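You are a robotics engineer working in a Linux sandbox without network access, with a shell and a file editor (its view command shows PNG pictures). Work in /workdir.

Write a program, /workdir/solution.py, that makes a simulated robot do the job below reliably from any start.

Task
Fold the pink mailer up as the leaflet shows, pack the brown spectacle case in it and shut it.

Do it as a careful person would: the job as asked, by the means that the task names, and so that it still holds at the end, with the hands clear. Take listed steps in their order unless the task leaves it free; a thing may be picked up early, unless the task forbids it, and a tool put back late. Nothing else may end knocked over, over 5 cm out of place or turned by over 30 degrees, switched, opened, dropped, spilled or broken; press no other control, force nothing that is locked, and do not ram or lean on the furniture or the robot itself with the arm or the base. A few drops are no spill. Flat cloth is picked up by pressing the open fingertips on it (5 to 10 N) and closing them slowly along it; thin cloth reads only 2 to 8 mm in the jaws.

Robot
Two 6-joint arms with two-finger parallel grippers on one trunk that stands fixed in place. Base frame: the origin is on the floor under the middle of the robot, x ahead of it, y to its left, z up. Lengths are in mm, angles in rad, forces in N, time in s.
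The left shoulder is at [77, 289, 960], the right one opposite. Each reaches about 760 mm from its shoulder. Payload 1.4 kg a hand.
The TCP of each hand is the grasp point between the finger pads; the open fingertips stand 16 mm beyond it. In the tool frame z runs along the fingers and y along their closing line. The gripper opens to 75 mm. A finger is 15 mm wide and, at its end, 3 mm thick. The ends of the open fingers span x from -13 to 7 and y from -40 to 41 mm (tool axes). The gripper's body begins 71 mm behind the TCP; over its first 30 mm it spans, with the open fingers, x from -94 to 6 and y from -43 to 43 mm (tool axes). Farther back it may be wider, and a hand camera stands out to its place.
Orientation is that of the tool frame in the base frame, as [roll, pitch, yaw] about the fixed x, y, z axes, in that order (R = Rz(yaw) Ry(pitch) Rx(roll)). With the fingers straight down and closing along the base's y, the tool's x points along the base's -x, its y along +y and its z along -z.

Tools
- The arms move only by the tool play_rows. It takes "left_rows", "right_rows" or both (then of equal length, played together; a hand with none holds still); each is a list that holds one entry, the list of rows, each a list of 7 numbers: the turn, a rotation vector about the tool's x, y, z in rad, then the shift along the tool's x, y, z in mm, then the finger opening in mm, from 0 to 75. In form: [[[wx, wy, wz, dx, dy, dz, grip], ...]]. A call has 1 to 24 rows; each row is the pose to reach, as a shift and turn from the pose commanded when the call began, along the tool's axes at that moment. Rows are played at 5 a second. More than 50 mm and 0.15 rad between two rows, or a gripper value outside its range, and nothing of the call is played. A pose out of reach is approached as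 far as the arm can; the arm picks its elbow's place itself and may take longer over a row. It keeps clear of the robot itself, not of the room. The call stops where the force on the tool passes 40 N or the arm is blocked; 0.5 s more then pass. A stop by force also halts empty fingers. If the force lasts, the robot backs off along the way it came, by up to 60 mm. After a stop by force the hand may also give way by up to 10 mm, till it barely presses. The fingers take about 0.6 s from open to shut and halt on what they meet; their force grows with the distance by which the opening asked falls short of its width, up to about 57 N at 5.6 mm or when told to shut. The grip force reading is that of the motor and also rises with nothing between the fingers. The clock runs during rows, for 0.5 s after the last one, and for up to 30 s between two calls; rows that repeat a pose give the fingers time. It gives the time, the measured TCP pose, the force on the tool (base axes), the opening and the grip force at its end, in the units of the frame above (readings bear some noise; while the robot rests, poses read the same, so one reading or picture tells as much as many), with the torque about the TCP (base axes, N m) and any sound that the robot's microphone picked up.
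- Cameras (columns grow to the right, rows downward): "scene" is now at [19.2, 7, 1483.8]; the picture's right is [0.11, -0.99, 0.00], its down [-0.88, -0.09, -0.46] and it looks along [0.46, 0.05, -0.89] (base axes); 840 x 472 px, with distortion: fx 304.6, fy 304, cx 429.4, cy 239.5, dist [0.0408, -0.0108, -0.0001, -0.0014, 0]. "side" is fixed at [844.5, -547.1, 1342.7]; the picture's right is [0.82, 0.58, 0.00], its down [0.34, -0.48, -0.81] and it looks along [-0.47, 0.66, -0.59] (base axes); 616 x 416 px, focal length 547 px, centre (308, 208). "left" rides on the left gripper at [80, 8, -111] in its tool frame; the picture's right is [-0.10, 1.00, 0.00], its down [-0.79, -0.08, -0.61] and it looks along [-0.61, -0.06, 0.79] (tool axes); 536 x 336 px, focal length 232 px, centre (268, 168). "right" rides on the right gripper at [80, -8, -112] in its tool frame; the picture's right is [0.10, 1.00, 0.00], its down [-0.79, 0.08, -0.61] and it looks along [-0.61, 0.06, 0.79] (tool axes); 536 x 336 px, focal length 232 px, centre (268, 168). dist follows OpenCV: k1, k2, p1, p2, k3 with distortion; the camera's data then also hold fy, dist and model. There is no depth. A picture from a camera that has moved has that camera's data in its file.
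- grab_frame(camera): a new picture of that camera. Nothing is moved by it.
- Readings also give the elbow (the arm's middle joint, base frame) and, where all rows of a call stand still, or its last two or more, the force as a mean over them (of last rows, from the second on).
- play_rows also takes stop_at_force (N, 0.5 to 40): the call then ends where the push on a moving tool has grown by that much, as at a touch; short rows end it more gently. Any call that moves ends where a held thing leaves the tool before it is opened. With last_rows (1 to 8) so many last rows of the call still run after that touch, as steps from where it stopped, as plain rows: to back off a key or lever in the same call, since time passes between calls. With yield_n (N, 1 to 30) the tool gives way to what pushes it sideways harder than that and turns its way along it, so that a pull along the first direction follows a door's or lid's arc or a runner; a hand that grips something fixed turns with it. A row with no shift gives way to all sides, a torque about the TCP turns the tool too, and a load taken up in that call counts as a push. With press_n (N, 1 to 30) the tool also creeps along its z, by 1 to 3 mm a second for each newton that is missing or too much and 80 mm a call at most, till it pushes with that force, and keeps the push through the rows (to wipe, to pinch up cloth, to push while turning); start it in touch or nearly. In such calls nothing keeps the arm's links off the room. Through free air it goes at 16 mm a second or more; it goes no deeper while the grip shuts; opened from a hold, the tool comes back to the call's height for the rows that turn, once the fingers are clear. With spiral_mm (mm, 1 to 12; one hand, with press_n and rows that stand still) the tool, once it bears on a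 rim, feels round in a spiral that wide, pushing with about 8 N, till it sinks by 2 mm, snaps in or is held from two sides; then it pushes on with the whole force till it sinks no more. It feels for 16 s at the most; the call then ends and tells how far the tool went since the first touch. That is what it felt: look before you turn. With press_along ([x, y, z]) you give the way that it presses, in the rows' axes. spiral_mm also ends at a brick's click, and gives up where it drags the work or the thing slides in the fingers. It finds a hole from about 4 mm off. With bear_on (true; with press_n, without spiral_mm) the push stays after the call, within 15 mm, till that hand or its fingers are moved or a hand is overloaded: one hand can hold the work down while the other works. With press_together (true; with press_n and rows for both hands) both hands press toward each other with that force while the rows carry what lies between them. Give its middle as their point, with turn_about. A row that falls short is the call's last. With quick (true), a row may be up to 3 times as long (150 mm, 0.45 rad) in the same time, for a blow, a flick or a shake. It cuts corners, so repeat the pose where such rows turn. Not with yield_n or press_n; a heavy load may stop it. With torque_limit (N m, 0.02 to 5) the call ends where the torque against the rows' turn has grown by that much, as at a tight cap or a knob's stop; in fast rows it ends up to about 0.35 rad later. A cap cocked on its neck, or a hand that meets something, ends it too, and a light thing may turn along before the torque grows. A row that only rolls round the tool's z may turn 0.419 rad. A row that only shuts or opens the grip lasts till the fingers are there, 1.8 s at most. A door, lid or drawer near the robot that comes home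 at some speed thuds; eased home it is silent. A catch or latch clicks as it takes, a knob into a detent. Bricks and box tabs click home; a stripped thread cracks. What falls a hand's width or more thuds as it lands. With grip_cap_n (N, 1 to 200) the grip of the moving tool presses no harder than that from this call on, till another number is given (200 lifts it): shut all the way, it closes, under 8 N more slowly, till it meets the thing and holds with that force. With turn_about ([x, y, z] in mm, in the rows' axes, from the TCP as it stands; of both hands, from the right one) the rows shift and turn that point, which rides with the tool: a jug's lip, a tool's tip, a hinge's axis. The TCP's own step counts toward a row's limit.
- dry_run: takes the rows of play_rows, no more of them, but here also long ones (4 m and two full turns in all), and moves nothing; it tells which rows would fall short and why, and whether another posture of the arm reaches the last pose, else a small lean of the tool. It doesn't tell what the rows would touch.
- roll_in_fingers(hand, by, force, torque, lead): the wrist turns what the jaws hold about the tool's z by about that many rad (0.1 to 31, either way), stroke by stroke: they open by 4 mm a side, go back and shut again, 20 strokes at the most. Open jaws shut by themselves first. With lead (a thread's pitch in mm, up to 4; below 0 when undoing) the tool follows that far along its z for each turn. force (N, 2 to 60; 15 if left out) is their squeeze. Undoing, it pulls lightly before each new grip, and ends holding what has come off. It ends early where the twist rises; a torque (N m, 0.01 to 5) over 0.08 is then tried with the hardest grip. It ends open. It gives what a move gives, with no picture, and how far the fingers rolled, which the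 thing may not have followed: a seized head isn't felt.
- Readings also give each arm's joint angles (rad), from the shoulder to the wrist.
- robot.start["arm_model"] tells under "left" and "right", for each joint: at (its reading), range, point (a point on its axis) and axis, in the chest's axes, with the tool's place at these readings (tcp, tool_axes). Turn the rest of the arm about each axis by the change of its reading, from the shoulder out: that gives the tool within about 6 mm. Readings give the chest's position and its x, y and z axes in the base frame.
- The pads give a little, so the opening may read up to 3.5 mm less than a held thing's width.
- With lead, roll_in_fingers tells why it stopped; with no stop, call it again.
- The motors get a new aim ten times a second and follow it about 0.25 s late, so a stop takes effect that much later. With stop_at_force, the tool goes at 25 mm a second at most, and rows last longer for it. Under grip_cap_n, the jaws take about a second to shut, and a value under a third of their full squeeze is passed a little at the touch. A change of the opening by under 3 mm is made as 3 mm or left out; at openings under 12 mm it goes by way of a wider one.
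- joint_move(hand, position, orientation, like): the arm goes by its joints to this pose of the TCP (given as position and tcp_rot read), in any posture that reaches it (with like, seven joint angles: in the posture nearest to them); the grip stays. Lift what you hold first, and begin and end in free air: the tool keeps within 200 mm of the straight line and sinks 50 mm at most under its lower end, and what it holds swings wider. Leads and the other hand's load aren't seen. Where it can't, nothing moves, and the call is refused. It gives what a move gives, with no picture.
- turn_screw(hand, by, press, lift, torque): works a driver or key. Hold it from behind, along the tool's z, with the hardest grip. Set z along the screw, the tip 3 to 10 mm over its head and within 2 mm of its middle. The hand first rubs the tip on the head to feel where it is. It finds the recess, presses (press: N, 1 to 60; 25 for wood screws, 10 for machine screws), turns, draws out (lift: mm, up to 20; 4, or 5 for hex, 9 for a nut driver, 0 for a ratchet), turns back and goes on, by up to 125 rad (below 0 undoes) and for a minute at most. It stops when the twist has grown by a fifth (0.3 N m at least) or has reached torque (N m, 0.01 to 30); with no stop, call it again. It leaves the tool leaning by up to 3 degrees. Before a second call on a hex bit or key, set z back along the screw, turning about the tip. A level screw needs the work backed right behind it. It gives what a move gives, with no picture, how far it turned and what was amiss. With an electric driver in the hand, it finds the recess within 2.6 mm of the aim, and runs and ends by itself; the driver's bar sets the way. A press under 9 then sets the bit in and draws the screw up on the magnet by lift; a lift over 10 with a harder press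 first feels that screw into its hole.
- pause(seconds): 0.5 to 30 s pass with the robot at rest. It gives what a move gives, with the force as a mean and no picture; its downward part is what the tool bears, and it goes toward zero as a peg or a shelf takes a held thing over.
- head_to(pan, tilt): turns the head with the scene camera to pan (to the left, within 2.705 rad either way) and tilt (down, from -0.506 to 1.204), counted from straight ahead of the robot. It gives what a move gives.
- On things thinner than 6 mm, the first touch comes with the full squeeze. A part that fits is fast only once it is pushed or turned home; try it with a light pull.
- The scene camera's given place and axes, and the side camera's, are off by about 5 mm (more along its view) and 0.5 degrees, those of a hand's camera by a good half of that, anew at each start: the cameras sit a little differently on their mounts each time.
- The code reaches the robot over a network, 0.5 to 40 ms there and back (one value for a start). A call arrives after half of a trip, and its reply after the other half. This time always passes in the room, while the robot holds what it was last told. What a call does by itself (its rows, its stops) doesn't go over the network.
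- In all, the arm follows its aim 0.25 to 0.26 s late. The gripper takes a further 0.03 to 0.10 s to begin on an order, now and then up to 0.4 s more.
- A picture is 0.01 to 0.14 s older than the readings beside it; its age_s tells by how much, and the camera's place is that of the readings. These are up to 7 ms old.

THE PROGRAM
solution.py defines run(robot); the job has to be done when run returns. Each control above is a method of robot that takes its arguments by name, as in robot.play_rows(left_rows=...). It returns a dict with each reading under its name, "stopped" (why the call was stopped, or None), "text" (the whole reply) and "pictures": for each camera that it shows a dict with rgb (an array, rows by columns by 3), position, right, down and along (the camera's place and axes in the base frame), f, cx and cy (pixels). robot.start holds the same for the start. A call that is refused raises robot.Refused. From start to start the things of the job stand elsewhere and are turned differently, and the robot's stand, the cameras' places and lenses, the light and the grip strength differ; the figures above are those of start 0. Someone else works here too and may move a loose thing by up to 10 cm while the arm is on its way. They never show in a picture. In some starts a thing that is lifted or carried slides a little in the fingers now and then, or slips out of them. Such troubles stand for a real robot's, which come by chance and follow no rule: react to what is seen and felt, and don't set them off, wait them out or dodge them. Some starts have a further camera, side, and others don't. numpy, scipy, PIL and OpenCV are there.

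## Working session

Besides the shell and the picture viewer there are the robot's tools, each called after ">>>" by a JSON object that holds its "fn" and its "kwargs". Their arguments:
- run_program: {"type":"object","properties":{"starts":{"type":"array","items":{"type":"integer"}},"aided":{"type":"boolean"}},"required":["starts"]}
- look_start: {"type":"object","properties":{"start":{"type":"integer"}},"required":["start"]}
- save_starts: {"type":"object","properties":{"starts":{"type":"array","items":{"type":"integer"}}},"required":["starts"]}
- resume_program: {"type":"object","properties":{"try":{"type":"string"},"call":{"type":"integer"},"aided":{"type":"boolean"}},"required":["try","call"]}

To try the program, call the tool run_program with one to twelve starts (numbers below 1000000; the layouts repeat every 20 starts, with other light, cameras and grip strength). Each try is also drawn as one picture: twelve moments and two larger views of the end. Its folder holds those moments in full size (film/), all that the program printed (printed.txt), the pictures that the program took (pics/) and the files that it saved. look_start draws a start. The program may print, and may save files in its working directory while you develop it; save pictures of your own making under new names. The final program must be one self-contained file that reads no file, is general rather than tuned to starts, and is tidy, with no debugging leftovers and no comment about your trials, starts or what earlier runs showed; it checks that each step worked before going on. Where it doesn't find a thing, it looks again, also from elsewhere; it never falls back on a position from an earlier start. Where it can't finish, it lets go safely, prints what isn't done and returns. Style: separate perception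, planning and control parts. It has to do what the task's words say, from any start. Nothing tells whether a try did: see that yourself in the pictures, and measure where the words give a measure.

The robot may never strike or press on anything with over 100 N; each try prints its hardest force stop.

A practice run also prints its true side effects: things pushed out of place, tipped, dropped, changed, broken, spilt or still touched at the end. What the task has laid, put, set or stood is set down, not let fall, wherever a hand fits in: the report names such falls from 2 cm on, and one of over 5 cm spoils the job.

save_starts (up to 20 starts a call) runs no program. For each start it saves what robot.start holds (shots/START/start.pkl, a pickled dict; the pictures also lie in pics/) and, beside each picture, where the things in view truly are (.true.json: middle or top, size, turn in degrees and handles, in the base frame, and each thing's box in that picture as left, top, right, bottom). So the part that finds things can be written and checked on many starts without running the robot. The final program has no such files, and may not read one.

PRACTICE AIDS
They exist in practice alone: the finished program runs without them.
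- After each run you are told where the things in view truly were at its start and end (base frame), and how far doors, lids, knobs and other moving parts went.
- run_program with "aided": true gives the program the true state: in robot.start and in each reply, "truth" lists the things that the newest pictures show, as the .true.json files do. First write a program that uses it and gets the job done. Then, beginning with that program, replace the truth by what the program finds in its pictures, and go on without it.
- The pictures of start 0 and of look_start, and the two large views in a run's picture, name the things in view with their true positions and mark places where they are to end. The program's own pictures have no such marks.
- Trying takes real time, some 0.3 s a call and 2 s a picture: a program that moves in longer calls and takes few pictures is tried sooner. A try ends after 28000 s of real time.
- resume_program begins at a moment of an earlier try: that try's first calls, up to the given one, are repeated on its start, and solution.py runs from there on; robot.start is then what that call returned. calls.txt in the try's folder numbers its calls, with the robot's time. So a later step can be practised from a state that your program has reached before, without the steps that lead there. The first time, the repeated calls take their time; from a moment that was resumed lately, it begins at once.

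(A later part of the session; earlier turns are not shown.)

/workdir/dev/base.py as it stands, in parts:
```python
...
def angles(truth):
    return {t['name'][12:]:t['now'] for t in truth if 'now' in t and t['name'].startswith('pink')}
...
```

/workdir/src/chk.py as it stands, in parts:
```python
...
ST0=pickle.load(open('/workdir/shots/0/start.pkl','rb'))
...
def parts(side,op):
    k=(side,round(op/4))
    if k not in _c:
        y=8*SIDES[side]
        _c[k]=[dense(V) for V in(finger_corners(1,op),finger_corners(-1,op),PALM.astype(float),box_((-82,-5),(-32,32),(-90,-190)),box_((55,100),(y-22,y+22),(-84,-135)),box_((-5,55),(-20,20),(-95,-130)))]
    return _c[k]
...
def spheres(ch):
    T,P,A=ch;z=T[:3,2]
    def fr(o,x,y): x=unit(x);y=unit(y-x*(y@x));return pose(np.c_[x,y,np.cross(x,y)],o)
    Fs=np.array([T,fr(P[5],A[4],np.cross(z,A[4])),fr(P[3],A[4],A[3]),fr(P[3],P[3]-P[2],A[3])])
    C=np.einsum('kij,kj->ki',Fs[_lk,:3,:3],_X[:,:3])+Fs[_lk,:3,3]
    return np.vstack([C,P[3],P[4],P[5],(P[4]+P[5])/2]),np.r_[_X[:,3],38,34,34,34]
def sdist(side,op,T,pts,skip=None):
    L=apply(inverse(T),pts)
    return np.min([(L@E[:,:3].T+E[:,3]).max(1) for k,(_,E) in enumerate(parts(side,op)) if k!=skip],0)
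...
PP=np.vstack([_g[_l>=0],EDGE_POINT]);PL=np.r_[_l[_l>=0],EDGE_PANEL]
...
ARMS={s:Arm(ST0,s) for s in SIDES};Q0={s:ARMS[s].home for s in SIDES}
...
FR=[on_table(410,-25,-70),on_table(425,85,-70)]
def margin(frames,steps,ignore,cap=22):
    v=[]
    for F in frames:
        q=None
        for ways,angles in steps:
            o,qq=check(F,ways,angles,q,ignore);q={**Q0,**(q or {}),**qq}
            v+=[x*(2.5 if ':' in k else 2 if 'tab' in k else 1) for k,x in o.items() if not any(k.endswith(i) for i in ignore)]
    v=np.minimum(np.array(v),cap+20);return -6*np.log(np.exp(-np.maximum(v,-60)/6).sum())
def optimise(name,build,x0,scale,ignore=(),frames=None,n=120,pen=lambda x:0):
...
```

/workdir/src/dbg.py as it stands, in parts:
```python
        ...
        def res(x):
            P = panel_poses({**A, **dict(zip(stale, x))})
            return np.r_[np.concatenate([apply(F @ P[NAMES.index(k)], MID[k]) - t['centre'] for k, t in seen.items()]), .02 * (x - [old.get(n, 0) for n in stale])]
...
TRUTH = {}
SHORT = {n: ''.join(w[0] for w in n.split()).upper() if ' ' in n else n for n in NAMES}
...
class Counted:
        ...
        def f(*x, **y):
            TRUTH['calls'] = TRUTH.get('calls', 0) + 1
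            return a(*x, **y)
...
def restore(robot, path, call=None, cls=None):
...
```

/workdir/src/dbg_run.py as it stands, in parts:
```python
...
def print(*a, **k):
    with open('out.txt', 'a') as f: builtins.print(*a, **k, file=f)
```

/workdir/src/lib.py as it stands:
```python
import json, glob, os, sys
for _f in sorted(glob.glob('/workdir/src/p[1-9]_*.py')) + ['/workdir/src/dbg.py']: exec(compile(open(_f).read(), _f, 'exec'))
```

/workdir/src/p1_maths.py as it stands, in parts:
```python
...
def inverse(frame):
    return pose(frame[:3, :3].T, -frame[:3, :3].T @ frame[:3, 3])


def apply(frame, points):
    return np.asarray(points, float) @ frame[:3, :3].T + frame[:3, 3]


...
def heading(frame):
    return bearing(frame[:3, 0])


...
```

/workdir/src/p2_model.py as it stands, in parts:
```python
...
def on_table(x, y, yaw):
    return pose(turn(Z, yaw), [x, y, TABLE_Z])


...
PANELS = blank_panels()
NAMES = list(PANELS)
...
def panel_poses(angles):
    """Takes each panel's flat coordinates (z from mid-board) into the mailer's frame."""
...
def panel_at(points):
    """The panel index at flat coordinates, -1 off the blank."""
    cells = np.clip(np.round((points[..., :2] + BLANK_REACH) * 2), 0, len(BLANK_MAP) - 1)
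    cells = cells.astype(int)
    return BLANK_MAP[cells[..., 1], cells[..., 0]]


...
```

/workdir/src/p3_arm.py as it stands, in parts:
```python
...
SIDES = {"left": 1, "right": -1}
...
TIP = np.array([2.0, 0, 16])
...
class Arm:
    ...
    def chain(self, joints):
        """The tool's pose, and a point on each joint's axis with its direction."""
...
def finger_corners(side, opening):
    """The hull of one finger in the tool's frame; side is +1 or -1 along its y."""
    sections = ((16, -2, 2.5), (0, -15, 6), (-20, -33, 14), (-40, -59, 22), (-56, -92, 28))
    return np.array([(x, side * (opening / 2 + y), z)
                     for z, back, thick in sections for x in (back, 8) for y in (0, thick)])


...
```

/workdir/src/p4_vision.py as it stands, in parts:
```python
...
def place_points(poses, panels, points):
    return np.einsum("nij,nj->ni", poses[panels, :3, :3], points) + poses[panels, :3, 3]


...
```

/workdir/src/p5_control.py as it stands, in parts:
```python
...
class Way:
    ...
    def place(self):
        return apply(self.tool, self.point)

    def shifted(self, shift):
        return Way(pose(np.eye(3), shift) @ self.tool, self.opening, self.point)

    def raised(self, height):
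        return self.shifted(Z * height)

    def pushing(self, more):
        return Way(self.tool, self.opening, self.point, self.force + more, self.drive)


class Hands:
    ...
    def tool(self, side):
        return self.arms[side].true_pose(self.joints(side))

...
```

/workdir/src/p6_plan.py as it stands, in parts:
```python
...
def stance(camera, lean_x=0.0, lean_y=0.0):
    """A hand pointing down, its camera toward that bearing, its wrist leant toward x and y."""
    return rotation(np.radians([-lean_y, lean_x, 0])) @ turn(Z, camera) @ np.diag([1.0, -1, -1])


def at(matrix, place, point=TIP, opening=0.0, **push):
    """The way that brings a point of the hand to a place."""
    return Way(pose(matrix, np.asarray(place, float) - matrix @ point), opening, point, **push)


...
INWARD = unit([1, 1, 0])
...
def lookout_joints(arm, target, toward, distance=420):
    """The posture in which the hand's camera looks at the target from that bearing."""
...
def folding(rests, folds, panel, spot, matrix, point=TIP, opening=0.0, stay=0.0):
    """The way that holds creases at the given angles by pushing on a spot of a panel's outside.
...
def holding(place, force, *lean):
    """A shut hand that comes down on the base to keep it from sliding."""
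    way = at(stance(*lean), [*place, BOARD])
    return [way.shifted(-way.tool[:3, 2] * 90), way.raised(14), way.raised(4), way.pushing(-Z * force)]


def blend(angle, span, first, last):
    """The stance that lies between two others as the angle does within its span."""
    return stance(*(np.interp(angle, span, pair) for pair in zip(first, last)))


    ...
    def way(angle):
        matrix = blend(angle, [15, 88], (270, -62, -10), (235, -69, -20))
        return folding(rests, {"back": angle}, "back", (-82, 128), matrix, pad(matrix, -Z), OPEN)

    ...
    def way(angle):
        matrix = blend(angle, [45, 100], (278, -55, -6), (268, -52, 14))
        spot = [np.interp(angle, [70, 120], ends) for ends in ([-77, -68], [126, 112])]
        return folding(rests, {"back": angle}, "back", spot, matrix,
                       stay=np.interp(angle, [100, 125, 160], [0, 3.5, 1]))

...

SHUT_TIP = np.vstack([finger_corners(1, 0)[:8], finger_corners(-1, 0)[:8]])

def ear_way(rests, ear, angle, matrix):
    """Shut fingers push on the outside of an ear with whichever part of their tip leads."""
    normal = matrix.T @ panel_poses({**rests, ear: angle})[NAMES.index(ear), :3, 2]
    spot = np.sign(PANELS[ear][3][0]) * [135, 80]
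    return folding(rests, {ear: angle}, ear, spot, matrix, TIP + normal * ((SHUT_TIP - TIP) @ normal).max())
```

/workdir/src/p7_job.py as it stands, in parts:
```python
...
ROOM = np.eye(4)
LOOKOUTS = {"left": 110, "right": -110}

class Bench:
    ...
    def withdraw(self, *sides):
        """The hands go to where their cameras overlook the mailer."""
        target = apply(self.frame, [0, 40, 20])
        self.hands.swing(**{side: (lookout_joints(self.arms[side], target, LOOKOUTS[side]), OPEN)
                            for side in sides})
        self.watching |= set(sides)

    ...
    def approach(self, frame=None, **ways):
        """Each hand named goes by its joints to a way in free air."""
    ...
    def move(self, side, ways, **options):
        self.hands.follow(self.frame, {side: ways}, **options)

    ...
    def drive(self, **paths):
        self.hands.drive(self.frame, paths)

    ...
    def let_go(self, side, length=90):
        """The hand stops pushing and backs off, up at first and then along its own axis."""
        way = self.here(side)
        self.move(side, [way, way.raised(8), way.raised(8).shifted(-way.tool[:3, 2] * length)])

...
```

```bash
cd /workdir/src; cat > /tmp/e1.py <<'E'
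exec(open('/workdir/src/chk.py').read())
FR[:]=[on_table(405,-20,-72),on_table(425,90,-70)]
R={'front':79,'back':80,'lid':0,'left inner':19,'right inner':19}
def mk(ear):
    side=ear.split()[0];other='left' if side=='right' else 'right';s=-SIDES[side]
    RR=dict(R)
    if 'front' in ear: RR[side+' back ear']=78
    if side=='right': RR.update({'left back ear':78,'left front ear':78})
    def b(x):
        hold=at(stance(*x[6:9]),[np.clip(x[9],-82,82),np.clip(x[10],-15,15),2.8]);st=[]
        for a in (-15,35,80,120,158):
            M=stance(*(np.interp(a,[30,158],x[k:6:3]) for k in range(3)))
            st.append(({side:ear_way(RR,ear,a,M),other:hold},{**RR,ear:max(a,0)}))
        return st
    return b
X0={'right front ear':[310,15,-25,315,31,0,180,-25,-5,-60,0],
'right back ear':[260,37,-31,230,18,-44,180,-25,-5,-60,0],
'left front ear':[200,-20,-15,170,-35,0,10,30,-10,80,0],
'left back ear':[260,-41,-25,270,-15,-44,10,35,-10,80,0]}
for ear in list(X0)[int(sys.argv[1])::2]:
    x0=np.array(X0[ear],float);sc=np.array([12,6,6]*3+[10,5])
    optimise(ear,mk(ear),x0,sc,(':'+ear,),n=400,pen=lambda x:.4*np.sum(((x-x0)/sc)**2)**.5+.03*(abs(x[0]-x[3])))
E
time (python3 /tmp/e1.py 0 & python3 /tmp/e1.py 1; wait)
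```

```text
== right front ear [308, 10, -28, 290, 43, -10, 193, -21, -3, -65, -5] 9
  (405,-20,-72) r:right front ear=-5@1
  (425,90,-70) r:right front ear=-5@1
== left front ear [184, -16, 2, 182, -35, 5, -12, 35, -10, 84, 2] 13
  (405,-20,-72) l:left front ear=-5@1
  (425,90,-70) l:left front ear=-5@1
== right back ear [240, 41, -27, 228, 9, -45, 184, -20, 2, -66, -3] 4
  (405,-20,-72) r:right back ear=-0@1 arms=19@4 r:front=5@4
  (425,90,-70) r:right back ear=-0@1 arms=19@4 r:front=5@4
== left back ear [296, -47, -19, 279, -3, -43, -2, 37, -1, 75, 0] 3
  (405,-20,-72) l:left back ear=-0@1 rtab=23@0 arms=21@4 l:front=6@4
  (425,90,-70) llim=22@2 l:left back ear=-0@1 rtab=23@0 arms=22@4 l:front=6@4
real	1m28.230s
user	2m31.398s
sys	0m16.452s
```

```bash
cd /workdir/src; cat >> p6_plan.py <<'E'


EAR_STANCES = {"left back ear": ((296, -47, -19), (279, -3, -43)),
               "left front ear": ((184, -16, 0), (182, -35, 3)),
               "right back ear": ((240, 41, -27), (228, 9, -45)),
               "right front ear": ((308, 10, -28), (290, 43, -10))}
EAR_HOLDS = {"right": ((78, 0), 14, -5, 36, -4), "left": ((-65, -3), 14, 186, -20, 0)}


def ear_ways(rests, ear, angles):
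    return [ear_way(rests, ear, angle, blend(angle, [30, 158], *EAR_STANCES[ear])) for angle in angles]
E
python3 - <<'E'
s=open('p5_control.py').read()
s=s.replace('''    def pushing(self''','''    def backed(self, length):
        return self.shifted(-self.tool[:3, 2] * length)

    def pushing(self''')
open('p5_control.py','w').write(s)
s=open('p6_plan.py').read()
s=s.replace('way.shifted(-way.tool[:3, 2] * 90)','way.backed(90)')
open('p6_plan.py','w').write(s)
s=open('p7_job.py').read()
s=s.replace('way.raised(8).shifted(-way.tool[:3, 2] * length)','way.raised(8).backed(length)')
s=s.replace('LOOKOUTS = {','OTHER = {"left": "right", "right": "left"}\nLOOKOUTS = {')
open('p7_job.py','w').write(s)
E
cat >> p8_steps.py <<'E'


def fold_ears(bench, side, ears):
    """One hand holds the base while the other bends ears in far enough to stay."""
    rests = dict(bench.angles)
    bench.hold(OTHER[side], holding(*EAR_HOLDS[OTHER[side]]))
    for ear in ears:
        ways = ear_ways(rests, ear, [*np.linspace(rests[ear] - 20, 140, 9), 152, 158])
        if ear == ears[0]:
            bench.approach(**{side: ways[0].backed(100)})
        bench.move(side, [ways[0].backed(100), ways[0].backed(0)])
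        bench.drive(**{side: ways[1:]})
        rep(bench, side, 'end', cams=('side',))
        rests[ear] = 78
        back = ear_ways(rests, ear, [140, 120, 100])
        bench.move(side, [*back, back[-1].backed(100)])
    bench.let_go(OTHER[side])
    bench.look()
E
cat > dry.py <<'E'
exec(open('/workdir/src/chk.py').read())
import inspect
def checkq(F,q,ops,angles):
    out={};geo={};pts=place_points(panel_poses(angles),PL,PP)
    for s in q:
        arm=ARMS[s];ch=arm.chain(q[s]);op=ops[s];T=ch[0]
        out[s[0]+'lim']=np.degrees(min((q[s]-arm.limits[0]).min(),(arm.limits[1]-q[s]).min(),2.95-q[s][2],q[s][2]-.35))
        P=apply(T,np.vstack([p for p,_ in parts(s,op)]));C,R=spheres(ch);geo[s]=(P,C,R,op,T)
        beam=lambda p:np.linalg.norm(np.maximum(np.c_[p[:,0]-185,p[:,2]-845],0),axis=1)+np.minimum(np.maximum(p[:,0]-185,p[:,2]-845),0)
        out[s[0]+'beam']=min(beam(P).min(),(beam(C)-R).min())
        leaf=lambda p:np.maximum((545+max(F[1,3]+20,0)*1.05+.5*(p[:,2]-740)-p@INWARD)*.9,p[:,2]-1060)
        out[s[0]+'leaf']=min(leaf(P).min(),(leaf(C)-R).min())
        loc=apply(inverse(T),P);out[s[0]+'tab']=min(P[loc[:,2]<-10,2].min(),(C[:,2]-R).min())-740
        d=np.minimum(sdist(s,op,inverse(F)@T,pts),(np.linalg.norm(apply(F,pts)[:,None]-C,axis=2)-R).min(1))-1.4
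        for i,n in enumerate(NAMES):
            if abs(pts[PL==i,2]).max()>4: out[s[0]+':'+SHORT[n]]=d[PL==i].min()
    a,b=geo['left'],geo['right']
    out['arms']=min(sdist('left',a[3],a[4],b[0]).min(),sdist('right',b[3],b[4],a[0]).min(),(sdist('left',a[3],a[4],b[1])-b[2]).min(),(sdist('right',b[3],b[4],a[1])-a[2]).min(),(np.linalg.norm(a[1][:,None]-b[1],axis=2)-a[2][:,None]-b[2]).min())
    return out
class DryHands(Hands):
    def joints(s,side): return s.goal[side] if hasattr(s,'goal') else s.arms[side].home
    def width(s,side): return s.opening[side] or getattr(s,'fakew',50)
    def on_step(s,*a): pass
    def play(s,paths,**o):
        fr=[f for f in inspect.stack(0) if 'p8_' in f.filename or 'p9_' in f.filename];key=(fr[0].function,fr[0].lineno) if fr else ('?',0)
        if key!=s.key: s.flush();s.key=key
        n=max(map(len,paths.values()))
        for k in range(n):
            for side,p in paths.items(): s.goal[side],s.load[side],s.opening[side]=p[max((k+1)*len(p)//n-1,0)]
            s.n+=1
            if k%2 and k<n-1: continue
            A={**s.b.angles,**(fr[0].frame.f_locals.get('rests',{}) if fr else {})}
            for kk,v in checkq(s.b.frame,s.goal,s.opening,A).items():
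                if kk[0] in [x[0] for x in paths] or kk=='arms':
                    if kk not in s.worst or v<s.worst[kk][0]: s.worst[kk]=(v,s.n)
    def flush(s):
        t=' '.join(f'{k}={v:.0f}@{n}' for k,(v,n) in s.worst.items() if v<(8 if ':' in k else 12 if 'tab' in k or 'lim' in k else 20))
        if t: print(f'  {s.key[0]}:{s.key[1]} n{s.n}',t)
        s.worst={};s.n=0
class Dry(Bench):
    def __init__(b,F,angles):
        b.hands=h=DryHands(type('R',(),dict(start=ST0)));h.b=b;h.key=None;h.worst={};h.n=0;b.arms=h.arms;b.frame=F;b.angles=dict(angles);b.watching=set(SIDES)
        t=apply(F,[0,40,20])
        for s in SIDES: h.goal[s]=lookout_joints(b.arms[s],t,LOOKOUTS[s])
    def look(b,*a,**k):
        b.angles.update(getattr(b,'after',{}));b.withdraw(*SIDES);b.hands.flush()
def rep(*a,**k): pass
def dry(f,angles,*a,after={},frames=None,**k):
    for F in frames or [on_table(405,-20,-74),on_table(425,90,-68)]:
        print(f'== {f.__name__} {a} ({F[0,3]:.0f},{F[1,3]:.0f},{heading(F):.0f})');b=Dry(F,{**dict.fromkeys(NAMES[1:],0),**angles});b.after=after
        try: f(b,*a,**k)
        except Trouble as e: print('TROUBLE',e,b.hands.key)
        b.hands.flush()
E
cat > /tmp/e2.py <<'E'
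exec(open('/workdir/src/dry.py').read())
R={'front':79,'back':80,'lid':0,'left inner':19,'right inner':19}
L={'left back ear':78,'left front ear':78}
dry(fold_ears,R,'left',list(L),after=L)
RR={'right back ear':78,'right front ear':78}
dry(fold_ears,{**R,**L},'right',list(RR),after=RR)
E
time python3 /tmp/e2.py; grep -n "" p8_steps.py | sed -n '126,150p'
```

```text
== fold_ears ('left', ['left back ear', 'left front ear']) (405,-20,-74)
  fold_ears:131 n32 llim=2@1 rlim=7@13
  fold_ears:137 n29 l:front=6@29 l:lid=8@23 l:LBE=-4@8 l:LW=5@18 arms=19@29
  fold_ears:141 n15 l:LBE=-4@5 l:LW=6@5
  fold_ears:136 n24 l:front=7@24 l:LFE=6@24
  fold_ears:137 n26 l:front=8@26 l:LFE=-6@5
  fold_ears:141 n15 l:LFE=-4@5
  fold_ears:143 n15 llim=2@15 rlim=3@15
== fold_ears ('left', ['left back ear', 'left front ear']) (425,90,-68)
  fold_ears:131 n29 llim=4@1
  fold_ears:137 n29 l:front=6@29 l:lid=8@23 l:LBE=-4@8 l:LW=5@18 arms=20@29
  fold_ears:141 n15 l:LBE=-4@5 l:LW=6@5
  fold_ears:136 n24 l:front=7@24 l:LFE=6@24
  fold_ears:137 n26 l:front=8@26 l:LFE=-6@5
  fold_ears:141 n15 l:LFE=-4@5
  fold_ears:143 n15 llim=4@15
== fold_ears ('right', ['right back ear', 'right front ear']) (405,-20,-74)
  fold_ears:131 n35 rlim=3@1 llim=6@12
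  fold_ears:136 n10 r:RBE=5@10
  fold_ears:137 n28 r:front=5@28 r:RBE=-5@4 arms=16@28
  fold_ears:141 n15 r:RBE=-6@5 arms=18@1
  fold_ears:136 n21 r:RFE=4@21
  fold_ears:137 n26 r:RFE=-6@7 r:RW=7@24
  fold_ears:141 n14 r:RFE=-6@5 r:RW=8@1
  fold_ears:143 n13 llim=2@13 l:tuck=3@5 rlim=3@13
== fold_ears ('right', ['right back ear', 'right front ear']) (425,90,-68)
  fold_ears:131 n37 rlim=10@13 llim=8@14
  fold_ears:136 n10 r:RBE=5@10
  fold_ears:137 n28 r:front=5@28 r:RBE=-5@4 arms=16@28
  fold_ears:141 n15 r:RBE=-6@5 arms=19@1
  fold_ears:136 n21 r:RFE=4@21
  fold_ears:137 n26 r:RFE=-6@7 r:RW=7@24
  fold_ears:141 n14 r:RFE=-6@5 r:RW=8@1
  fold_ears:143 n12 llim=4@12 l:tuck=-2@5 l:LW=5@5
126:
127:
128:def fold_ears(bench, side, ears):
129:    """One hand holds the base while the other bends ears in far enough to stay."""
130:    rests = dict(bench.angles)
131:    bench.hold(OTHER[side], holding(*EAR_HOLDS[OTHER[side]]))
132:    for ear in ears:
133:        ways = ear_ways(rests, ear, [*np.linspace(rests[ear] - 20, 140, 9), 152, 158])
134:        if ear == ears[0]:
135:            bench.approach(**{side: ways[0].backed(100)})
136:        bench.move(side, [ways[0].backed(100), ways[0].backed(0)])
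137:        bench.drive(**{side: ways[1:]})
138:        rep(bench, side, 'end', cams=('side',))
139:        rests[ear] = 78
140:        back = ear_ways(rests, ear, [140, 120, 100])
141:        bench.move(side, [*back, back[-1].backed(100)])
142:    bench.let_go(OTHER[side])
143:    bench.look()
real	0m4.993s
user	0m4.633s
sys	0m0.467s
```

```bash
cd /workdir/src; cat > x_b.py <<'E'
def run(robot):
    b = restore(robot, '/workdir/runs/033_start0/s10.pkl')
    try:
        TRUTH['verbose'] = 1
        for side in SIDES: fold_ears(b, side, [f'{side} back ear', f'{side} front ear'])
    except Trouble as e: print('TROUBLE', e)
E
./mk x_b.py
```

```text
(no output)
```

>>> {"fn": "resume_program", "kwargs": {"try": "033_start0", "call": 302, "aided": true}}

```text
start 0: the program ran to its end; ended at 597 s after 72 calls; force stops 0; side effects: none; picture: runs/034_start0/film.png
truly, at the start (base frame, mm): pink mailer middle [401.0, 27.0, 741.0], turned -80.0 degrees; brown spectacle case middle [606.0, -123.0, 756.0], turned -175.0 degrees; pink mailer inside top [405.0, 28.0, 743.0], turned -80.0 degrees; pink mailer left front ear middle [301.0, 131.0, 741.0], turned to -0.0 degrees (shut 90.0, open 0.0); pink mailer left outer wall middle [380.0, 149.0, 741.0], turned to -0.0 degrees (shut 90.0, open 0.0); pink mailer front wall middle [321.0, 13.0, 741.0], turned to 0.0 degrees (shut 90.0, open 0.0); pink mailer left wall top middle [375.0, 178.0, 741.0], turned to 0.0 degrees (shut 90.0, open 0.0); pink mailer left inner wall middle [370.0, 206.0, 741.0], turned to 0.0 degrees (shut 90.0, open 0.0); pink mailer right front ear middle [342.0, -105.0, 741.0], turned to -0.0 degrees (shut 90.0, open 0.0); pink mailer left back ear middle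 [460.0, 159.0, 741.0], turned to 0.0 degrees (shut 90.0, open 0.0); pink mailer right wall top middle [428.0, -123.0, 741.0], turned to 0.0 degrees (shut 90.0, open 0.0); pink mailer right outer wall middle [423.0, -95.0, 741.0], turned to -0.0 degrees (shut 90.0, open 0.0); pink mailer back wall middle [482.0, 41.0, 741.0], turned to -0.0 degrees (shut 90.0, open 0.0); pink mailer right inner wall middle [433.0, -151.0, 741.0], turned to 0.0 degrees (shut 90.0, open 0.0); pink mailer left lid wing middle [544.0, 159.0, 741.0], turned to 0.0 degrees (shut 90.0, open 0.0); pink mailer right back ear middle [501.0, -77.0, 741.0], turned to 0.0 degrees (shut 90.0, open 0.0)
truly, at the end (base frame, mm): pink mailer middle [416.0, -25.0, 741.0], turned -84.0 degrees; brown spectacle case middle [620.0, -301.0, 756.0], turned 173.0 degrees; pink mailer inside top [420.0, -25.0, 743.0], turned -84.0 degrees; pink mailer left lid wing middle [508.0, 90.0, 838.0], turned to -0.4 degrees (shut 90.0, open 0.0); pink mailer right lid wing middle [529.0, -120.0, 839.0], turned to 0.0 degrees (shut 90.0, open 0.0); pink mailer right front ear middle [384.0, -129.0, 773.0], turned to 78.0 degrees (shut 90.0, open 0.0); pink mailer right inner wall middle [434.0, -204.0, 751.0], turned to 20.4 degrees (shut 90.0, open 0.0); pink mailer left inner wall middle [399.0, 154.0, 749.0], turned to 16.9 degrees (shut 90.0, open 0.0); pink mailer left back ear middle [451.0, 78.0, 774.0], turned to 80.4 degrees (shut 90.0, open 0.0); pink mailer right wall top middle [431.0, -177.0, 742.0], turned to -0.3 degrees (shut 90.0, open 0.0); pink mailer left wall top middle [401.0, 127.0, 742.0], turned to 0.6 degrees (shut 90.0, open 0.0); pink mailer right back ear middle [471.0, -119.0, 774.0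], turned to 80.9 degrees (shut 90.0, open 0.0); pink mailer left front ear middle [342.0, 88.0, 765.0], turned to 3.7 degrees (shut 90.0, open 0.0); pink mailer right outer wall middle [428.0, -148.0, 742.0], turned to 0.8 degrees (shut 90.0, open 0.0); pink mailer left outer wall middle [404.0, 98.0, 742.0], turned to 0.0 degrees (shut 90.0, open 0.0); pink mailer tuck flap middle [551.0, -12.0, 907.0], turned to -0.0 degrees (shut 90.0, open 0.0)
truly, parts that move: pink mailer left front ear turns from 90 (shut) to 0 (open) degrees: -0 at the start, -17.9 to 16.6 on the way, 3.7 at the end; pink mailer left outer wall turns from 90 (shut) to 0 (open) degrees: -0 at the start, -1.7 to 1.2 on the way, 0 at the end; pink mailer front wall turns from 90 (shut) to 0 (open) degrees: 0 at the start, 0 to 142.8 on the way, 69.8 at the end; pink mailer left wall top turns from 90 (shut) to 0 (open) degrees: 0 at the start, -0.5 to 0.6 on the way, 0.6 at the end; pink mailer left inner wall turns from 90 (shut) to 0 (open) degrees: 0 at the start, 0 to 16.9 on the way, 16.9 at the end; pink mailer right front ear turns from 90 (shut) to 0 (open) degrees: -0 at the start, -17.9 to 149.2 on the way, 78 at the end; pink mailer left back ear turns from 90 (shut) to 0 (open) degrees: 0 at the start, -16.4 to 154.4 on the way, 80.4 at the end; pink mailer right wall top turns from 90 (shut) to 0 (open) degrees: 0 at the start, -0.3 to 0 on the way, -0.3 at the end
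```

```bash
cd /workdir/runs; cat $(ls -d * | tail -1)/out.txt
```

```text
  l [-135.   65.   20.] err [ 0. -1. -3.] F0+0 box [ 0. -0.  0.] 
  l [-134.   53.   25.] err [-0.  1. -2.] F0+0 box [ 0. -0.  0.] LBE=12
  l [-127.   39.   29.] err [ 0. -1. -1.] F1+0 box [ 0. -0.  0.] LBE=32 back=78
  l [-117.   30.   32.] err [-0. -0. -0.] F1+0 box [ 0. -0.  0.] LBE=53 back=79
  l [-102.   24.   35.] err [ 2. -0.  1.] F1-0 box [ 0. -0.  0.] LBE=79 back=78
  l [-87.  27.  37.] err [3. 3. 3.] F1-1 box [ 0. -0.  0.] LBE=102 back=76
  l [-76.  29.  34.] err [0. 1. 1.] F2-1 box [ 0. -0.  0.] LBE=120 back=74
  l [-63.  38.  33.] err [2. 2. 2.] F2-2 box [ 0. -0.  0.] LBE=140 back=67
  l [-59.  43.  29.] err [1. 0. 0.] F2-2 box [ 0. -0.  0.] LBE=150 back=66
  l [-58.  46.  28.] err [ 1. -0.  0.] F2-2 box [ 0. -0.  0.] LBE=154
end     l t512 tip [-59.  44.  29.] err [ 1. -0.  0.] rot 0 f [-3. -2.  1.] w0/41N box [ 0. -0.  0.] LI=17 LFE=-4 RI=20 RFE=-4 LBE=154 front=78 RBE=-3 back=66
  l [-134.  -66.   23.] err [ 1. -1. -1.] F0+0 box [ 0. -0.  0.] LFE=-1 LBE=80 lid=1
  l [-130.  -53.   26.] err [ 3. -1. -0.] F0+0 box [ 0. -0.  0.] LFE=6 front=86
  l [-125.  -42.   28.] err [ 3. -3. -1.] F1+1 box [ 0. -0.  0.] LFE=13 front=96
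  l [-121.  -38.   28.] err [-4. -9. -3.] F1+2 box [-1.  0.  1.] LFE=17 LO=-2 front=102
  l [-100.  -32.   33.] err [ 4. -8.  0.] F1+2 box [-4.  2.  8.] LT=1 LFE=12 front=106
  l [-81. -36.  35.] err [  9. -13.   2.] F1-0 box [-4.  2.  9.] LFE=8 LO=-0 lid=1
  l [-76. -39.  32.] err [  0. -12.   0.] F2-2 box [-5.  2.  9.] LFE=4 front=105 lid=-1
  l [-68. -42.  28.] err [-3. -7. -2.] F2-2 box [-5.  2.  9.] front=103
  l [-63. -48.  26.] err [-3. -6. -2.] F2-2 box [-5.  2.  9.] front=99
  l [-61. -50.  26.] err [-3. -5. -2.] F2-2 box [-5.  2.  9.] front=96
end     l t532 tip [-62. -48.  27.] err [-3. -5. -2.] rot 1 f [0. 1. 0.] w0/41N box [-5.  2.  9.] LI=17 LFE=4 RI=20 RFE=-4 LBE=80 front=96 RBE=-3 back=66
LOOK11 call 338 t543 at 428,-13,-83 moved [-7.  2. 14.] vs [-0.  1. -1.] 0.89 LI=17 LFE=4 RI=20 RFE=-4 LBE=80 front=79 RBE=-3 back=66
  r [135.  71.  19.] err [ 0.  2. -3.] F0+1 box [ 0. -1.  1.] RBE=-0
  r [131.  54.  26.] err [-2. -2. -1.] F0+0 box [ 0. -1.  1.] RBE=14 back=75
  r [126.  44.  29.] err [-1. -1. -3.] F1+0 box [ 0. -1.  1.] RBE=30 back=77
  r [117.  34.  33.] err [-1. -2. -3.] F1-0 box [ 0. -1.  1.] RBE=53
  r [103.  29.  37.] err [-1. -2. -2.] F1-0 box [ 0. -1.  1.] RBE=78
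  r [89. 29. 39.] err [-1. -1. -1.] F1-1 box [ 0. -1.  1.] RBE=98 back=75
  r [75. 33. 38.] err [-1. -0.  1.] F2-1 box [ 0. -1.  1.] RBE=120 back=74
  r [63. 44. 36.] err [-3.  2.  2.] F2-1 box [ 0. -1.  1.] RBE=141 back=68
  r [58. 48. 32.] err [-2.  0.  1.] F2-1 box [ 0. -1.  1.] RBE=151
  r [57. 52. 30.] err [-1.  1.  0.] F2-2 box [ 0. -1.  1.] RBE=155 back=64
end     r t568 tip [57. 51. 30.] err [-1.  1.  0.] rot 0 f [ 1.  0. -1.] w0/44N box [ 0. -1.  1.] LI=17 LFE=4 RI=20 RFE=-4 LBE=80 front=78 RBE=155 back=64
  r [134. -65.  23.] err [-1. -0. -1.] F0+0 box [ 0. -1.  1.] RFE=-1 RBE=81 lid=-1
  r [131. -53.  24.] err [-3. -2. -2.] F0+0 box [ 0. -1.  1.] RFE=11 front=84
  r [126. -43.  26.] err [-2. -4. -3.] F1+1 box [ 0. -1.  1.] RFE=24 front=90
  r [112. -23.  35.] err [-5.  6.  4.] F1-1 box [ 0. -1.  1.] RFE=57
  r [105. -21.  33.] err [0. 2. 1.] F1-1 box [ 0. -1.  1.] RFE=71 front=91 lid=1
  r [ 89. -22.  33.] err [-1.  1.  1.] F1-1 box [ 0. -1.  1.] RFE=99 front=80
  r [ 76. -28.  31.] err [-0. -1. -1.] F2-1 box [ 0. -1.  1.] RFE=116 front=78 lid=-1
  r [ 66. -37.  29.] err [ 1. -2. -1.] F2-1 box [ 0. -1.  1.] RFE=134 front=75
  r [ 61. -42.  28.] err [ 0. -0. -0.] F2-1 box [ 0. -1.  1.] RFE=144 front=74
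  r [ 58. -45.  27.] err [-0.  0. -0.] F2-1 box [ 0. -1.  1.] RFE=149 front=73
end     r t587 tip [ 61. -39.  28.] err [-0.  0. -0.] rot 0 f [-0. -1.  1.] w0/43N box [ 0. -1.  1.] LI=17 LFE=4 RI=20 RFE=149 LBE=80 front=73 RBE=81 back=64
LOOK12 call 374 t596 at 428,-13,-83 moved [-0. -0.  0.] vs [-1.  0. -1.] 0.89 LI=17 LFE=4 RI=20 RFE=78 LBE=80 front=70 RBE=81 back=64
```

```bash
cd /workdir/src; python3 - <<'E'
s=open('p6_plan.py').read()
s=s.replace('''def blend(angle, span, first, last):
    """The stance that lies between two others as the angle does within its span."""
    return stance(*(np.interp(angle, span, pair) for pair in zip(first, last)))''','''def blend(angle, marks, *stances):
    """The stance that lies among those given as the angle does among their marks."""
    return stance(*(np.interp(angle, marks, values) for values in zip(*stances)))''')
s=s.replace("spot = np.sign(PANELS[ear][3][0]) * [135, 80]","spot = np.sign(PANELS[ear][3][0]) * [np.interp(angle, [70, 130], ends) for ends in ([139, 136], [70, 77])]")
a=s.index('EAR_STANCES =');b=s.index('EAR_HOLDS =')
s=s[:a]+'''EAR_STANCES = {"left back ear": ((285, -47, -3), (293, -42, -24), (279, -3, -43)),
               "left front ear": ((184, -16, -28), (184, -27, -15), (182, -35, 3)),
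               "right back ear": ((255, 45, -3), (243, 40, -26), (228, 9, -45)),
               "right front ear": ((345, 16, -28), (330, 30, -18), (300, 42, -8))}
'''+s[b:]
s=s.replace("blend(angle, [30, 158], *EAR_STANCES[ear])","blend(angle, [20, 70, 158], *EAR_STANCES[ear])")
open('p6_plan.py','w').write(s)
E
sed -i 's/^def dry(f,angles,\*a,after={},frames=None,\*\*k):/def dry(f,angles,*a,after={},frames=None,**k):/' dry.py; python3 /tmp/e2.py
```

```text
== fold_ears ('left', ['left back ear', 'left front ear']) (405,-20,-74)
  fold_ears:131 n32 llim=2@1 rlim=7@13
  fold_ears:135 n11 lleaf=16@11
  fold_ears:136 n10 lleaf=13@10 ltab=12@10
  fold_ears:137 n31 lleaf=16@1 l:front=5@31 l:lid=7@25 l:LBE=-5@7 l:LW=1@22 arms=19@31
  fold_ears:141 n15 l:lid=8@3 l:LBE=-6@5 l:LW=4@5
  fold_ears:136 n25 lbeam=-5@21
  fold_ears:137 n27 lbeam=-1@1 l:front=8@27 l:LFE=-7@7
  fold_ears:141 n15 l:LFE=-6@5
  fold_ears:143 n20 llim=2@20 rlim=3@20
== fold_ears ('left', ['left back ear', 'left front ear']) (425,90,-68)
  fold_ears:131 n29 llim=4@1
  fold_ears:136 n10 ltab=12@10
  fold_ears:137 n31 l:front=5@31 l:lid=7@25 l:LBE=-5@7 l:LW=1@22 arms=19@31
  fold_ears:141 n15 llim=11@15 l:lid=8@3 l:LBE=-6@5 l:LW=4@5
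  fold_ears:136 n25 llim=10@21 lbeam=-6@21
  fold_ears:137 n27 lbeam=-1@1 l:front=8@27 l:LFE=-7@7
  fold_ears:141 n15 l:LFE=-6@5
  fold_ears:143 n19 llim=4@19
== fold_ears ('right', ['right back ear', 'right front ear']) (405,-20,-74)
TROUBLE the right hand can't reach its place ('fold_ears', 131)
  fold_ears:131 n35 rlim=3@1 llim=6@12
== fold_ears ('right', ['right back ear', 'right front ear']) (425,90,-68)
TROUBLE the right hand can't reach its place ('fold_ears', 131)
  fold_ears:131 n37 rlim=10@13 llim=8@14
```

```bash
cd /workdir/src; python3 - <<'E'
s=open('p6_plan.py').read()
a=s.index('SHUT_TIP =');b=s.index('EAR_STANCES =')
s=s[:a]+'''def shut_fingers():
    """Points along the four outer edges of the shut fingers."""
    corners = np.hstack([finger_corners(side, 0).reshape(-1, 4, 3)[:, 1::2] for side in (1, -1)])
    return np.vstack([np.linspace(a, b, 6).reshape(-1, 3) for a, b in zip(corners[:3], corners[1:])])


SHUT_FINGERS = shut_fingers()


def nudging(rests, folds, panel, spot, matrix):
    """Shut fingers, their tip at a spot, push on a panel's outside with whichever part leads."""
    index = NAMES.index(panel)
    axes = panel_poses({**rests, **folds})[index, :3, :3]
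    flat = (SHUT_FINGERS - TIP) @ matrix.T @ axes + [*spot, 0]
    lead = np.where(panel_at(flat) == index, flat[:, 2], -np.inf).argmax()
    return folding(rests, folds, panel, flat[lead, :2], matrix, SHUT_FINGERS[lead])


def ear_way(rests, ear, angle, matrix):
    spot = [np.interp(angle, [70, 130], ends) for ends in ([138, 135], [69, 76])]
    return nudging(rests, {ear: angle}, ear, np.sign(PANELS[ear][3][0]) * spot, matrix)


'''+s[b:]
open('p6_plan.py','w').write(s)
E
cat > /tmp/e1.py <<'E'
exec(open('/workdir/src/chk.py').read())
FR[:]=[on_table(405,-20,-74),on_table(430,90,-68)]
R={'front':77,'back':74,'lid':0,'left inner':19,'right inner':19}
def ratio(RR,ear,a,w):
    p=apply(inverse(panel_poses({**RR,ear:a})[NAMES.index(ear)]),w.place());return (abs(p[1])-56.5)/(abs(p[0])-95)
def mk(ear):
    side=ear.split()[0];other=OTHER[side]
    RR=dict(R)
    if 'front' in ear: RR[side+' back ear']=78
    if side=='right': RR.update({'left back ear':78,'left front ear':78})
    hold=holding(*EAR_HOLDS[other])[-1]
    def W(x,a): return ear_way(RR,ear,a,blend(a,[20,70,158],x[:3],x[3:6],x[6:9]))
    def b(x):
        st=[({side:W(x,-20).backed(70),other:hold},RR)]
        for a in (-20,20,45,70,115,156): st.append(({side:W(x,a),other:hold},{**RR,ear:max(a,0)}))
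        return st
    return b,lambda x:[ratio(RR,ear,a,W(x,a)) for a in (0,20,45,70,115,156)]
X0={'right front ear':[345,16,-28,330,30,-18,300,42,-8],
'right back ear':[240,41,-17,243,40,-26,228,9,-45],
'left front ear':[150,-10,-22,160,-25,-12,170,-35,3],
'left back ear':[285,-47,-3,293,-42,-24,279,-3,-43]}
for ear in list(X0)[int(sys.argv[1])::2]:
    x0=np.array(X0[ear],float);sc=np.array([12,6,6]*3);b,r=mk(ear)
    x=optimise(ear,b,x0,sc,(':'+ear,),n=250,pen=lambda x:.3*np.sum(((x-x0)/sc)**2)**.5+.03*(abs(x[0]-x[3])+abs(x[6]-x[3]))+np.dot(r(x),[12,12,8,3,2,2]))
    print('   ratio',np.round(r(x),2))
E
time (python3 /tmp/e1.py 0 & python3 /tmp/e1.py 1; wait)
```

```text
== right front ear [302, 30, -15, 301, 40, -21, 309, 51, -1] -14
  (405,-20,-74) rtab=22@4 arms=24@6 r:right front ear=-5@2
  (430,90,-68) rtab=22@4 arms=24@6 r:right front ear=-5@2
   ratio [0.65 0.53 0.7  0.35 0.49 0.53]
== left front ear [150, -19, -2, 184, -31, -2, 185, -36, 3] -21
  (405,-20,-74) lbeam=16@1 l:left front ear=-5@2
  (430,90,-68) llim=20@1 l:left front ear=-5@2
   ratio [0.64 0.47 0.96 0.64 0.86 0.53]
== right back ear [224, 33, -26, 228, 43, -22, 236, 12, -40] -13
  (405,-20,-74) rtab=11@1 arms=21@6 r:right back ear=-1@2 r:front=6@6
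  (430,90,-68) rlim=23@1 rtab=11@1 arms=21@6 r:right back ear=-1@2 r:front=6@6
   ratio [0.33 0.64 0.34 0.32 0.38 0.61]
== left back ear [248, -48, -5, 273, -39, -23, 276, -8, -37] -6
  (405,-20,-74) ltab=15@1 l:left back ear=-1@3
  (430,90,-68) ltab=15@1 l:left back ear=-1@3
   ratio [0.42 0.36 0.23 0.22 0.55 0.57]
real	1m17.963s
user	2m13.032s
sys	0m13.789s
```

```bash
cd /workdir/src; cat > /tmp/e3.py <<'E'
exec(open('/tmp/e1.py').read().split('X0={')[0])
for ear in ('left front ear','right front ear'):
    side=ear.split()[0];s=-SIDES[side];hold=holding(*EAR_HOLDS[OTHER[side]])[-1];RR={**R,side+' back ear':78};res=[]
    for cam,lx,ly in product(range(120,271,20) if s<0 else range(200,381,20),range(0,51,10),range(-40,11,10)):
        M=stance(cam,s*lx,ly);r=[ratio(RR,ear,a,ear_way(RR,ear,a,M)) for a in (0,15,30)]
        if max(r)<.52:
            m=margin(FR,[({side:ear_way(RR,ear,-20,M).backed(d),OTHER[side]:hold},RR) for d in (0,60)],(':'+ear,))
            res.append((round(m),cam,s*lx,ly,np.round(r,2).tolist()))
    print(ear);[print('  ',x) for x in sorted(res)[::-1][:12]]
E
time python3 /tmp/e3.py
```

```text
left front ear
   (-1, 140, -40, 10, [0.38, 0.33, 0.29])
   (-9, 140, -40, 0, [0.41, 0.32, 0.32])
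   (-13, 140, -50, 0, [0.33, 0.29, 0.19])
   (-14, 160, -20, -30, [0.25, 0.25, 0.36])
   (-15, 140, -50, 10, [0.3, 0.27, 0.23])
   (-29, 140, -10, -30, [0.3, 0.29, 0.28])
   (-29, 140, -40, -10, [0.4, 0.35, 0.21])
   (-30, 160, -10, -40, [0.29, 0.28, 0.35])
   (-30, 140, -20, -30, [0.28, 0.28, 0.27])
   (-35, 160, -20, -40, [0.27, 0.26, 0.36])
   (-39, 160, -50, -10, [0.28, 0.25, 0.39])
   (-41, 120, 0, -30, [0.33, 0.32, 0.31])
right front ear
   (20, 240, 30, -10, [0.41, 0.36, 0.32])
   (19, 240, 40, -20, [0.38, 0.34, 0.33])
   (19, 240, 30, -20, [0.45, 0.4, 0.36])
   (19, 240, 20, 0, [0.46, 0.37, 0.31])
   (19, 220, 30, -10, [0.32, 0.29, 0.28])
   (19, 220, 30, -20, [0.35, 0.32, 0.26])
   (19, 220, 20, -20, [0.39, 0.35, 0.34])
   (15, 220, 30, -30, [0.35, 0.34, 0.28])
   (14, 200, 20, -30, [0.34, 0.27, 0.39])
   (13, 260, 50, -20, [0.45, 0.41, 0.37])
   (12, 240, 40, -30, [0.41, 0.37, 0.3])
   (12, 200, 30, -20, [0.28, 0.28, 0.41])
real	0m8.942s
user	0m8.557s
sys	0m0.570s
```

```bash
cd /workdir/src; sed -i "s/for ear in ('left front ear','right front ear')/FR[:]=[on_table(412,-20,-74),on_table(425,90,-70)]\nfor ear in ('left front ear',)/; s/range(120,271,20)/range(110,336,10)/; s/range(0,51,10),range(-40,11,10)/range(0,51,6),range(-36,19,6)/; s/\[:12\]/[:25]/" /tmp/e3.py; python3 /tmp/e3.py
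```

```text
left front ear
   (2, 140, -36, 6, [0.46, 0.35, 0.31])
   (1, 320, -30, -6, [0.31, 0.28, 0.27])
   (-1, 140, -42, 12, [0.36, 0.28, 0.27])
   (-2, 140, -42, 6, [0.38, 0.3, 0.29])
   (-3, 320, -24, -12, [0.35, 0.31, 0.3])
   (-3, 140, -36, 0, [0.43, 0.37, 0.33])
   (-4, 310, -30, 6, [0.3, 0.27, 0.25])
   (-4, 310, -30, 0, [0.33, 0.28, 0.27])
   (-6, 320, -30, -12, [0.33, 0.3, 0.29])
   (-6, 320, -36, -6, [0.28, 0.26, 0.26])
   (-6, 150, -48, 0, [0.32, 0.28, 0.18])
   (-6, 130, -36, 12, [0.51, 0.35, 0.31])
   (-7, 150, -42, -6, [0.36, 0.31, 0.19])
   (-7, 140, -42, 0, [0.37, 0.32, 0.31])
   (-7, 140, -48, 6, [0.32, 0.28, 0.25])
   (-8, 330, -30, -12, [0.29, 0.28, 0.41])
   (-9, 310, -18, -6, [0.44, 0.36, 0.32])
   (-9, 310, -30, -6, [0.33, 0.3, 0.29])
   (-10, 330, -24, -18, [0.32, 0.31, 0.4])
   (-10, 320, -18, -18, [0.4, 0.35, 0.34])
   (-10, 320, -24, -18, [0.37, 0.33, 0.32])
   (-10, 310, -36, 0, [0.29, 0.27, 0.26])
   (-10, 310, -36, -6, [0.31, 0.28, 0.28])
   (-10, 160, -48, -6, [0.28, 0.25, 0.38])
   (-10, 150, -36, -12, [0.4, 0.35, 0.21])
```

```bash
cd /workdir/src; python3 - <<'E'
s=open('p6_plan.py').read()
a=s.index('EAR_STANCES =');b=s.index('EAR_HOLDS =')
s=s[:a]+'''EAR_STANCES = {"left back ear": ((248, -46, -5), (273, -39, -23), (276, -8, -38)),
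               "left front ear": ((142, -37, 4), (170, -42, 0), (182, -38, 3)),
               "right back ear": ((224, 35, -23), (228, 42, -22), (236, 12, -40)),
               "right front ear": ((232, 31, -12), (275, 40, -14), (305, 47, -3))}
'''+s[b:]
open('p6_plan.py','w').write(s)
E
sed -i 's/on_table(405,-20,-74),on_table(425,90,-68)/on_table(410,-20,-74),on_table(428,90,-68)/' dry.py; python3 /tmp/e2.py; cat > /tmp/e4.py <<'E'
exec(open('/tmp/e1.py').read().split('X0={')[0])
for ear in EAR_STANCES: print(ear,[round(ratio(R,ear,a,ear_ways(R,ear,[a])[0]),2) for a in (0,15,30,45,60,80,100,120,140,156)])
E
python3 /tmp/e4.py
```

```text
== fold_ears ('left', ['left back ear', 'left front ear']) (410,-20,-74)
  fold_ears:131 n33 llim=2@1 rlim=7@14
  fold_ears:137 n31 l:front=7@31 l:lid=1@31 l:tuck=6@31 l:LFE=8@31 l:LBE=-5@9 l:LW=-2@18
  fold_ears:141 n15 l:lid=2@1 l:tuck=7@1 l:LBE=-7@5 l:LW=2@1
  fold_ears:136 n27 lbeam=9@27
  fold_ears:137 n30 lbeam=13@1 l:front=7@30 l:LFE=-7@6
  fold_ears:141 n15 l:LFE=-7@5
  fold_ears:143 n20 llim=1@20 rlim=2@20
== fold_ears ('left', ['left back ear', 'left front ear']) (428,90,-68)
  fold_ears:131 n30 llim=4@1
  fold_ears:137 n31 l:front=7@31 l:lid=1@31 l:tuck=6@31 l:LFE=8@31 l:LBE=-5@9 l:LW=-2@18
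  fold_ears:141 n15 l:lid=2@1 l:tuck=7@1 l:LBE=-7@5 l:LW=2@1
  fold_ears:136 n27 llim=9@25 lbeam=9@7
  fold_ears:137 n30 llim=10@1 l:front=7@30 l:LFE=-7@6
  fold_ears:141 n15 l:LFE=-7@5
  fold_ears:143 n19 llim=4@19
== fold_ears ('right', ['right back ear', 'right front ear']) (410,-20,-74)
  fold_ears:131 n36 rlim=3@1 llim=5@13
  fold_ears:137 n31 r:front=6@31 r:lid=5@31 r:RI=7@16 r:RBE=-4@6 r:RW=0@30
  fold_ears:141 n15 r:RBE=-7@3 r:RW=-0@3
  fold_ears:136 n18 r:RFE=6@18
  fold_ears:137 n31 r:RI=7@5 r:RFE=-6@7 r:RBE=2@22 r:RW=-2@26
  fold_ears:141 n14 r:RFE=-8@1 r:RBE=2@5 r:RW=-1@3
  fold_ears:143 n11 llim=1@11 l:tuck=5@5 rlim=2@11
== fold_ears ('right', ['right back ear', 'right front ear']) (428,90,-68)
  fold_ears:131 n37 rlim=10@13 llim=8@14
  fold_ears:135 n20 rlim=11@1
  fold_ears:137 n31 r:front=6@31 r:lid=5@31 r:RI=7@16 r:RBE=-4@6 r:RW=0@30 arms=19@30
  fold_ears:141 n15 r:RBE=-7@3 r:RW=-0@3
  fold_ears:136 n18 r:RFE=6@18
  fold_ears:137 n31 r:RI=7@5 r:RFE=-6@7 r:RBE=2@22 r:RW=-2@26
  fold_ears:141 n14 r:RFE=-8@1 r:RBE=2@5 r:RW=-1@3
  fold_ears:143 n12 llim=4@12 l:tuck=-2@5 l:LW=5@5
left back ear [np.float64(0.48), np.float64(0.38), np.float64(0.37), np.float64(0.23), np.float64(0.22), np.float64(0.24), np.float64(0.28), np.float64(0.56), np.float64(0.58), np.float64(0.57)]
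left front ear [np.float64(0.41), np.float64(0.35), np.float64(1.02), np.float64(0.82), np.float64(0.75), np.float64(0.71), np.float64(0.48), np.float64(0.53), np.float64(0.55), np.float64(0.53)]
right back ear [np.float64(0.34), np.float64(0.66), np.float64(0.57), np.float64(0.34), np.float64(0.33), np.float64(0.33), np.float64(0.36), np.float64(0.39), np.float64(0.62), np.float64(0.61)]
right front ear [np.float64(0.36), np.float64(0.32), np.float64(0.33), np.float64(0.35), np.float64(0.3), np.float64(0.34), np.float64(0.48), np.float64(0.54), np.float64(0.56), np.float64(0.54)]
```

```bash
cd /workdir/src; for st in "(318, -30, -6), (280, -40, -10), (240, -46, -2)" "(315, -32, -2), (290, -38, -6), (255, -44, 0)"; do sed -i "s/\"left front ear\": (.*/\"left front ear\": ($st),/" p6_plan.py; python3 /tmp/e2.py | head -17 | grep -v ':1[34][13]'; python3 /tmp/e4.py | sed -n 2p | sed 's/np.float64//g'; done
```

```text
== fold_ears ('left', ['left back ear', 'left front ear']) (410,-20,-74)
  fold_ears:137 n31 l:front=7@31 l:lid=1@31 l:tuck=6@31 l:LFE=8@31 l:LBE=-5@9 l:LW=-2@18
  fold_ears:136 n17 llim=12@11 lbeam=7@17 l:LFE=6@17
  fold_ears:137 n30 lbeam=10@1 l:LI=3@5 l:LFE=-6@6 l:LBE=-0@22 l:LW=-4@27
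== fold_ears ('left', ['left back ear', 'left front ear']) (428,90,-68)
  fold_ears:137 n31 l:front=7@31 l:lid=1@31 l:tuck=6@31 l:LFE=8@31 l:LBE=-5@9 l:LW=-2@18
  fold_ears:136 n17 llim=9@13 lbeam=17@17 l:LFE=6@17
  fold_ears:137 n30 llim=11@1 l:LI=3@5 l:LFE=-6@6 l:LBE=-0@22 l:LW=-4@27
== fold_ears ('right', ['right back ear', 'right front ear']) (410,-20,-74)
left front ear [(0.31), (0.28), (0.29), (0.3), (0.28), (0.32), (0.5), (0.56), (0.57), (0.55)]
== fold_ears ('left', ['left back ear', 'left front ear']) (410,-20,-74)
  fold_ears:137 n31 l:front=7@31 l:lid=1@31 l:tuck=6@31 l:LFE=8@31 l:LBE=-5@9 l:LW=-2@18
  fold_ears:136 n17 lbeam=8@17 l:LI=6@17 l:LFE=6@17
  fold_ears:137 n30 lbeam=11@1 l:lid=3@25 l:LI=1@5 l:LFE=-6@6 l:LBE=-4@24 l:LW=-8@21
== fold_ears ('left', ['left back ear', 'left front ear']) (428,90,-68)
  fold_ears:137 n31 l:front=7@31 l:lid=1@31 l:tuck=6@31 l:LFE=8@31 l:LBE=-5@9 l:LW=-2@18
  fold_ears:136 n17 lbeam=15@17 l:LI=6@17 l:LFE=6@17
  fold_ears:137 n30 lbeam=19@1 l:lid=3@25 l:LI=1@5 l:LFE=-6@6 l:LBE=-4@24 l:LW=-8@21
== fold_ears ('right', ['right back ear', 'right front ear']) (410,-20,-74)
left front ear [(0.3), (0.27), (0.27), (0.28), (0.26), (0.45), (0.51), (0.57), (0.59), (0.57)]
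```

```bash
cd /workdir/src; for st in "(318, -30, -6), (268, -38, -13), (210, -40, -3)"; do sed -i "s/\"left front ear\": (.*/\"left front ear\": ($st),/" p6_plan.py; python3 /tmp/e2.py | head -17 | grep -v ':1[34][13]'; python3 /tmp/e4.py | sed -n 2p | sed 's/np.float64//g'; done; ./mk x_b.py
```

```text
== fold_ears ('left', ['left back ear', 'left front ear']) (410,-20,-74)
  fold_ears:137 n31 l:front=7@31 l:lid=1@31 l:tuck=6@31 l:LFE=8@31 l:LBE=-5@9 l:LW=-2@18
  fold_ears:136 n17 llim=12@11 lbeam=7@17 l:LFE=6@17
  fold_ears:137 n30 lbeam=10@1 l:front=5@30 l:LI=3@5 l:LFE=-6@6 l:LBE=3@21 l:LW=-2@22
== fold_ears ('left', ['left back ear', 'left front ear']) (428,90,-68)
  fold_ears:137 n31 l:front=7@31 l:lid=1@31 l:tuck=6@31 l:LFE=8@31 l:LBE=-5@9 l:LW=-2@18
  fold_ears:136 n17 llim=9@13 lbeam=17@17 l:LFE=6@17
  fold_ears:137 n30 llim=11@1 l:front=5@30 l:LI=3@5 l:LFE=-6@6 l:LBE=3@21 l:LW=-2@22
== fold_ears ('right', ['right back ear', 'right front ear']) (410,-20,-74)
left front ear [(0.31), (0.28), (0.29), (0.32), (0.29), (0.34), (0.4), (0.53), (0.54), (0.51)]
```

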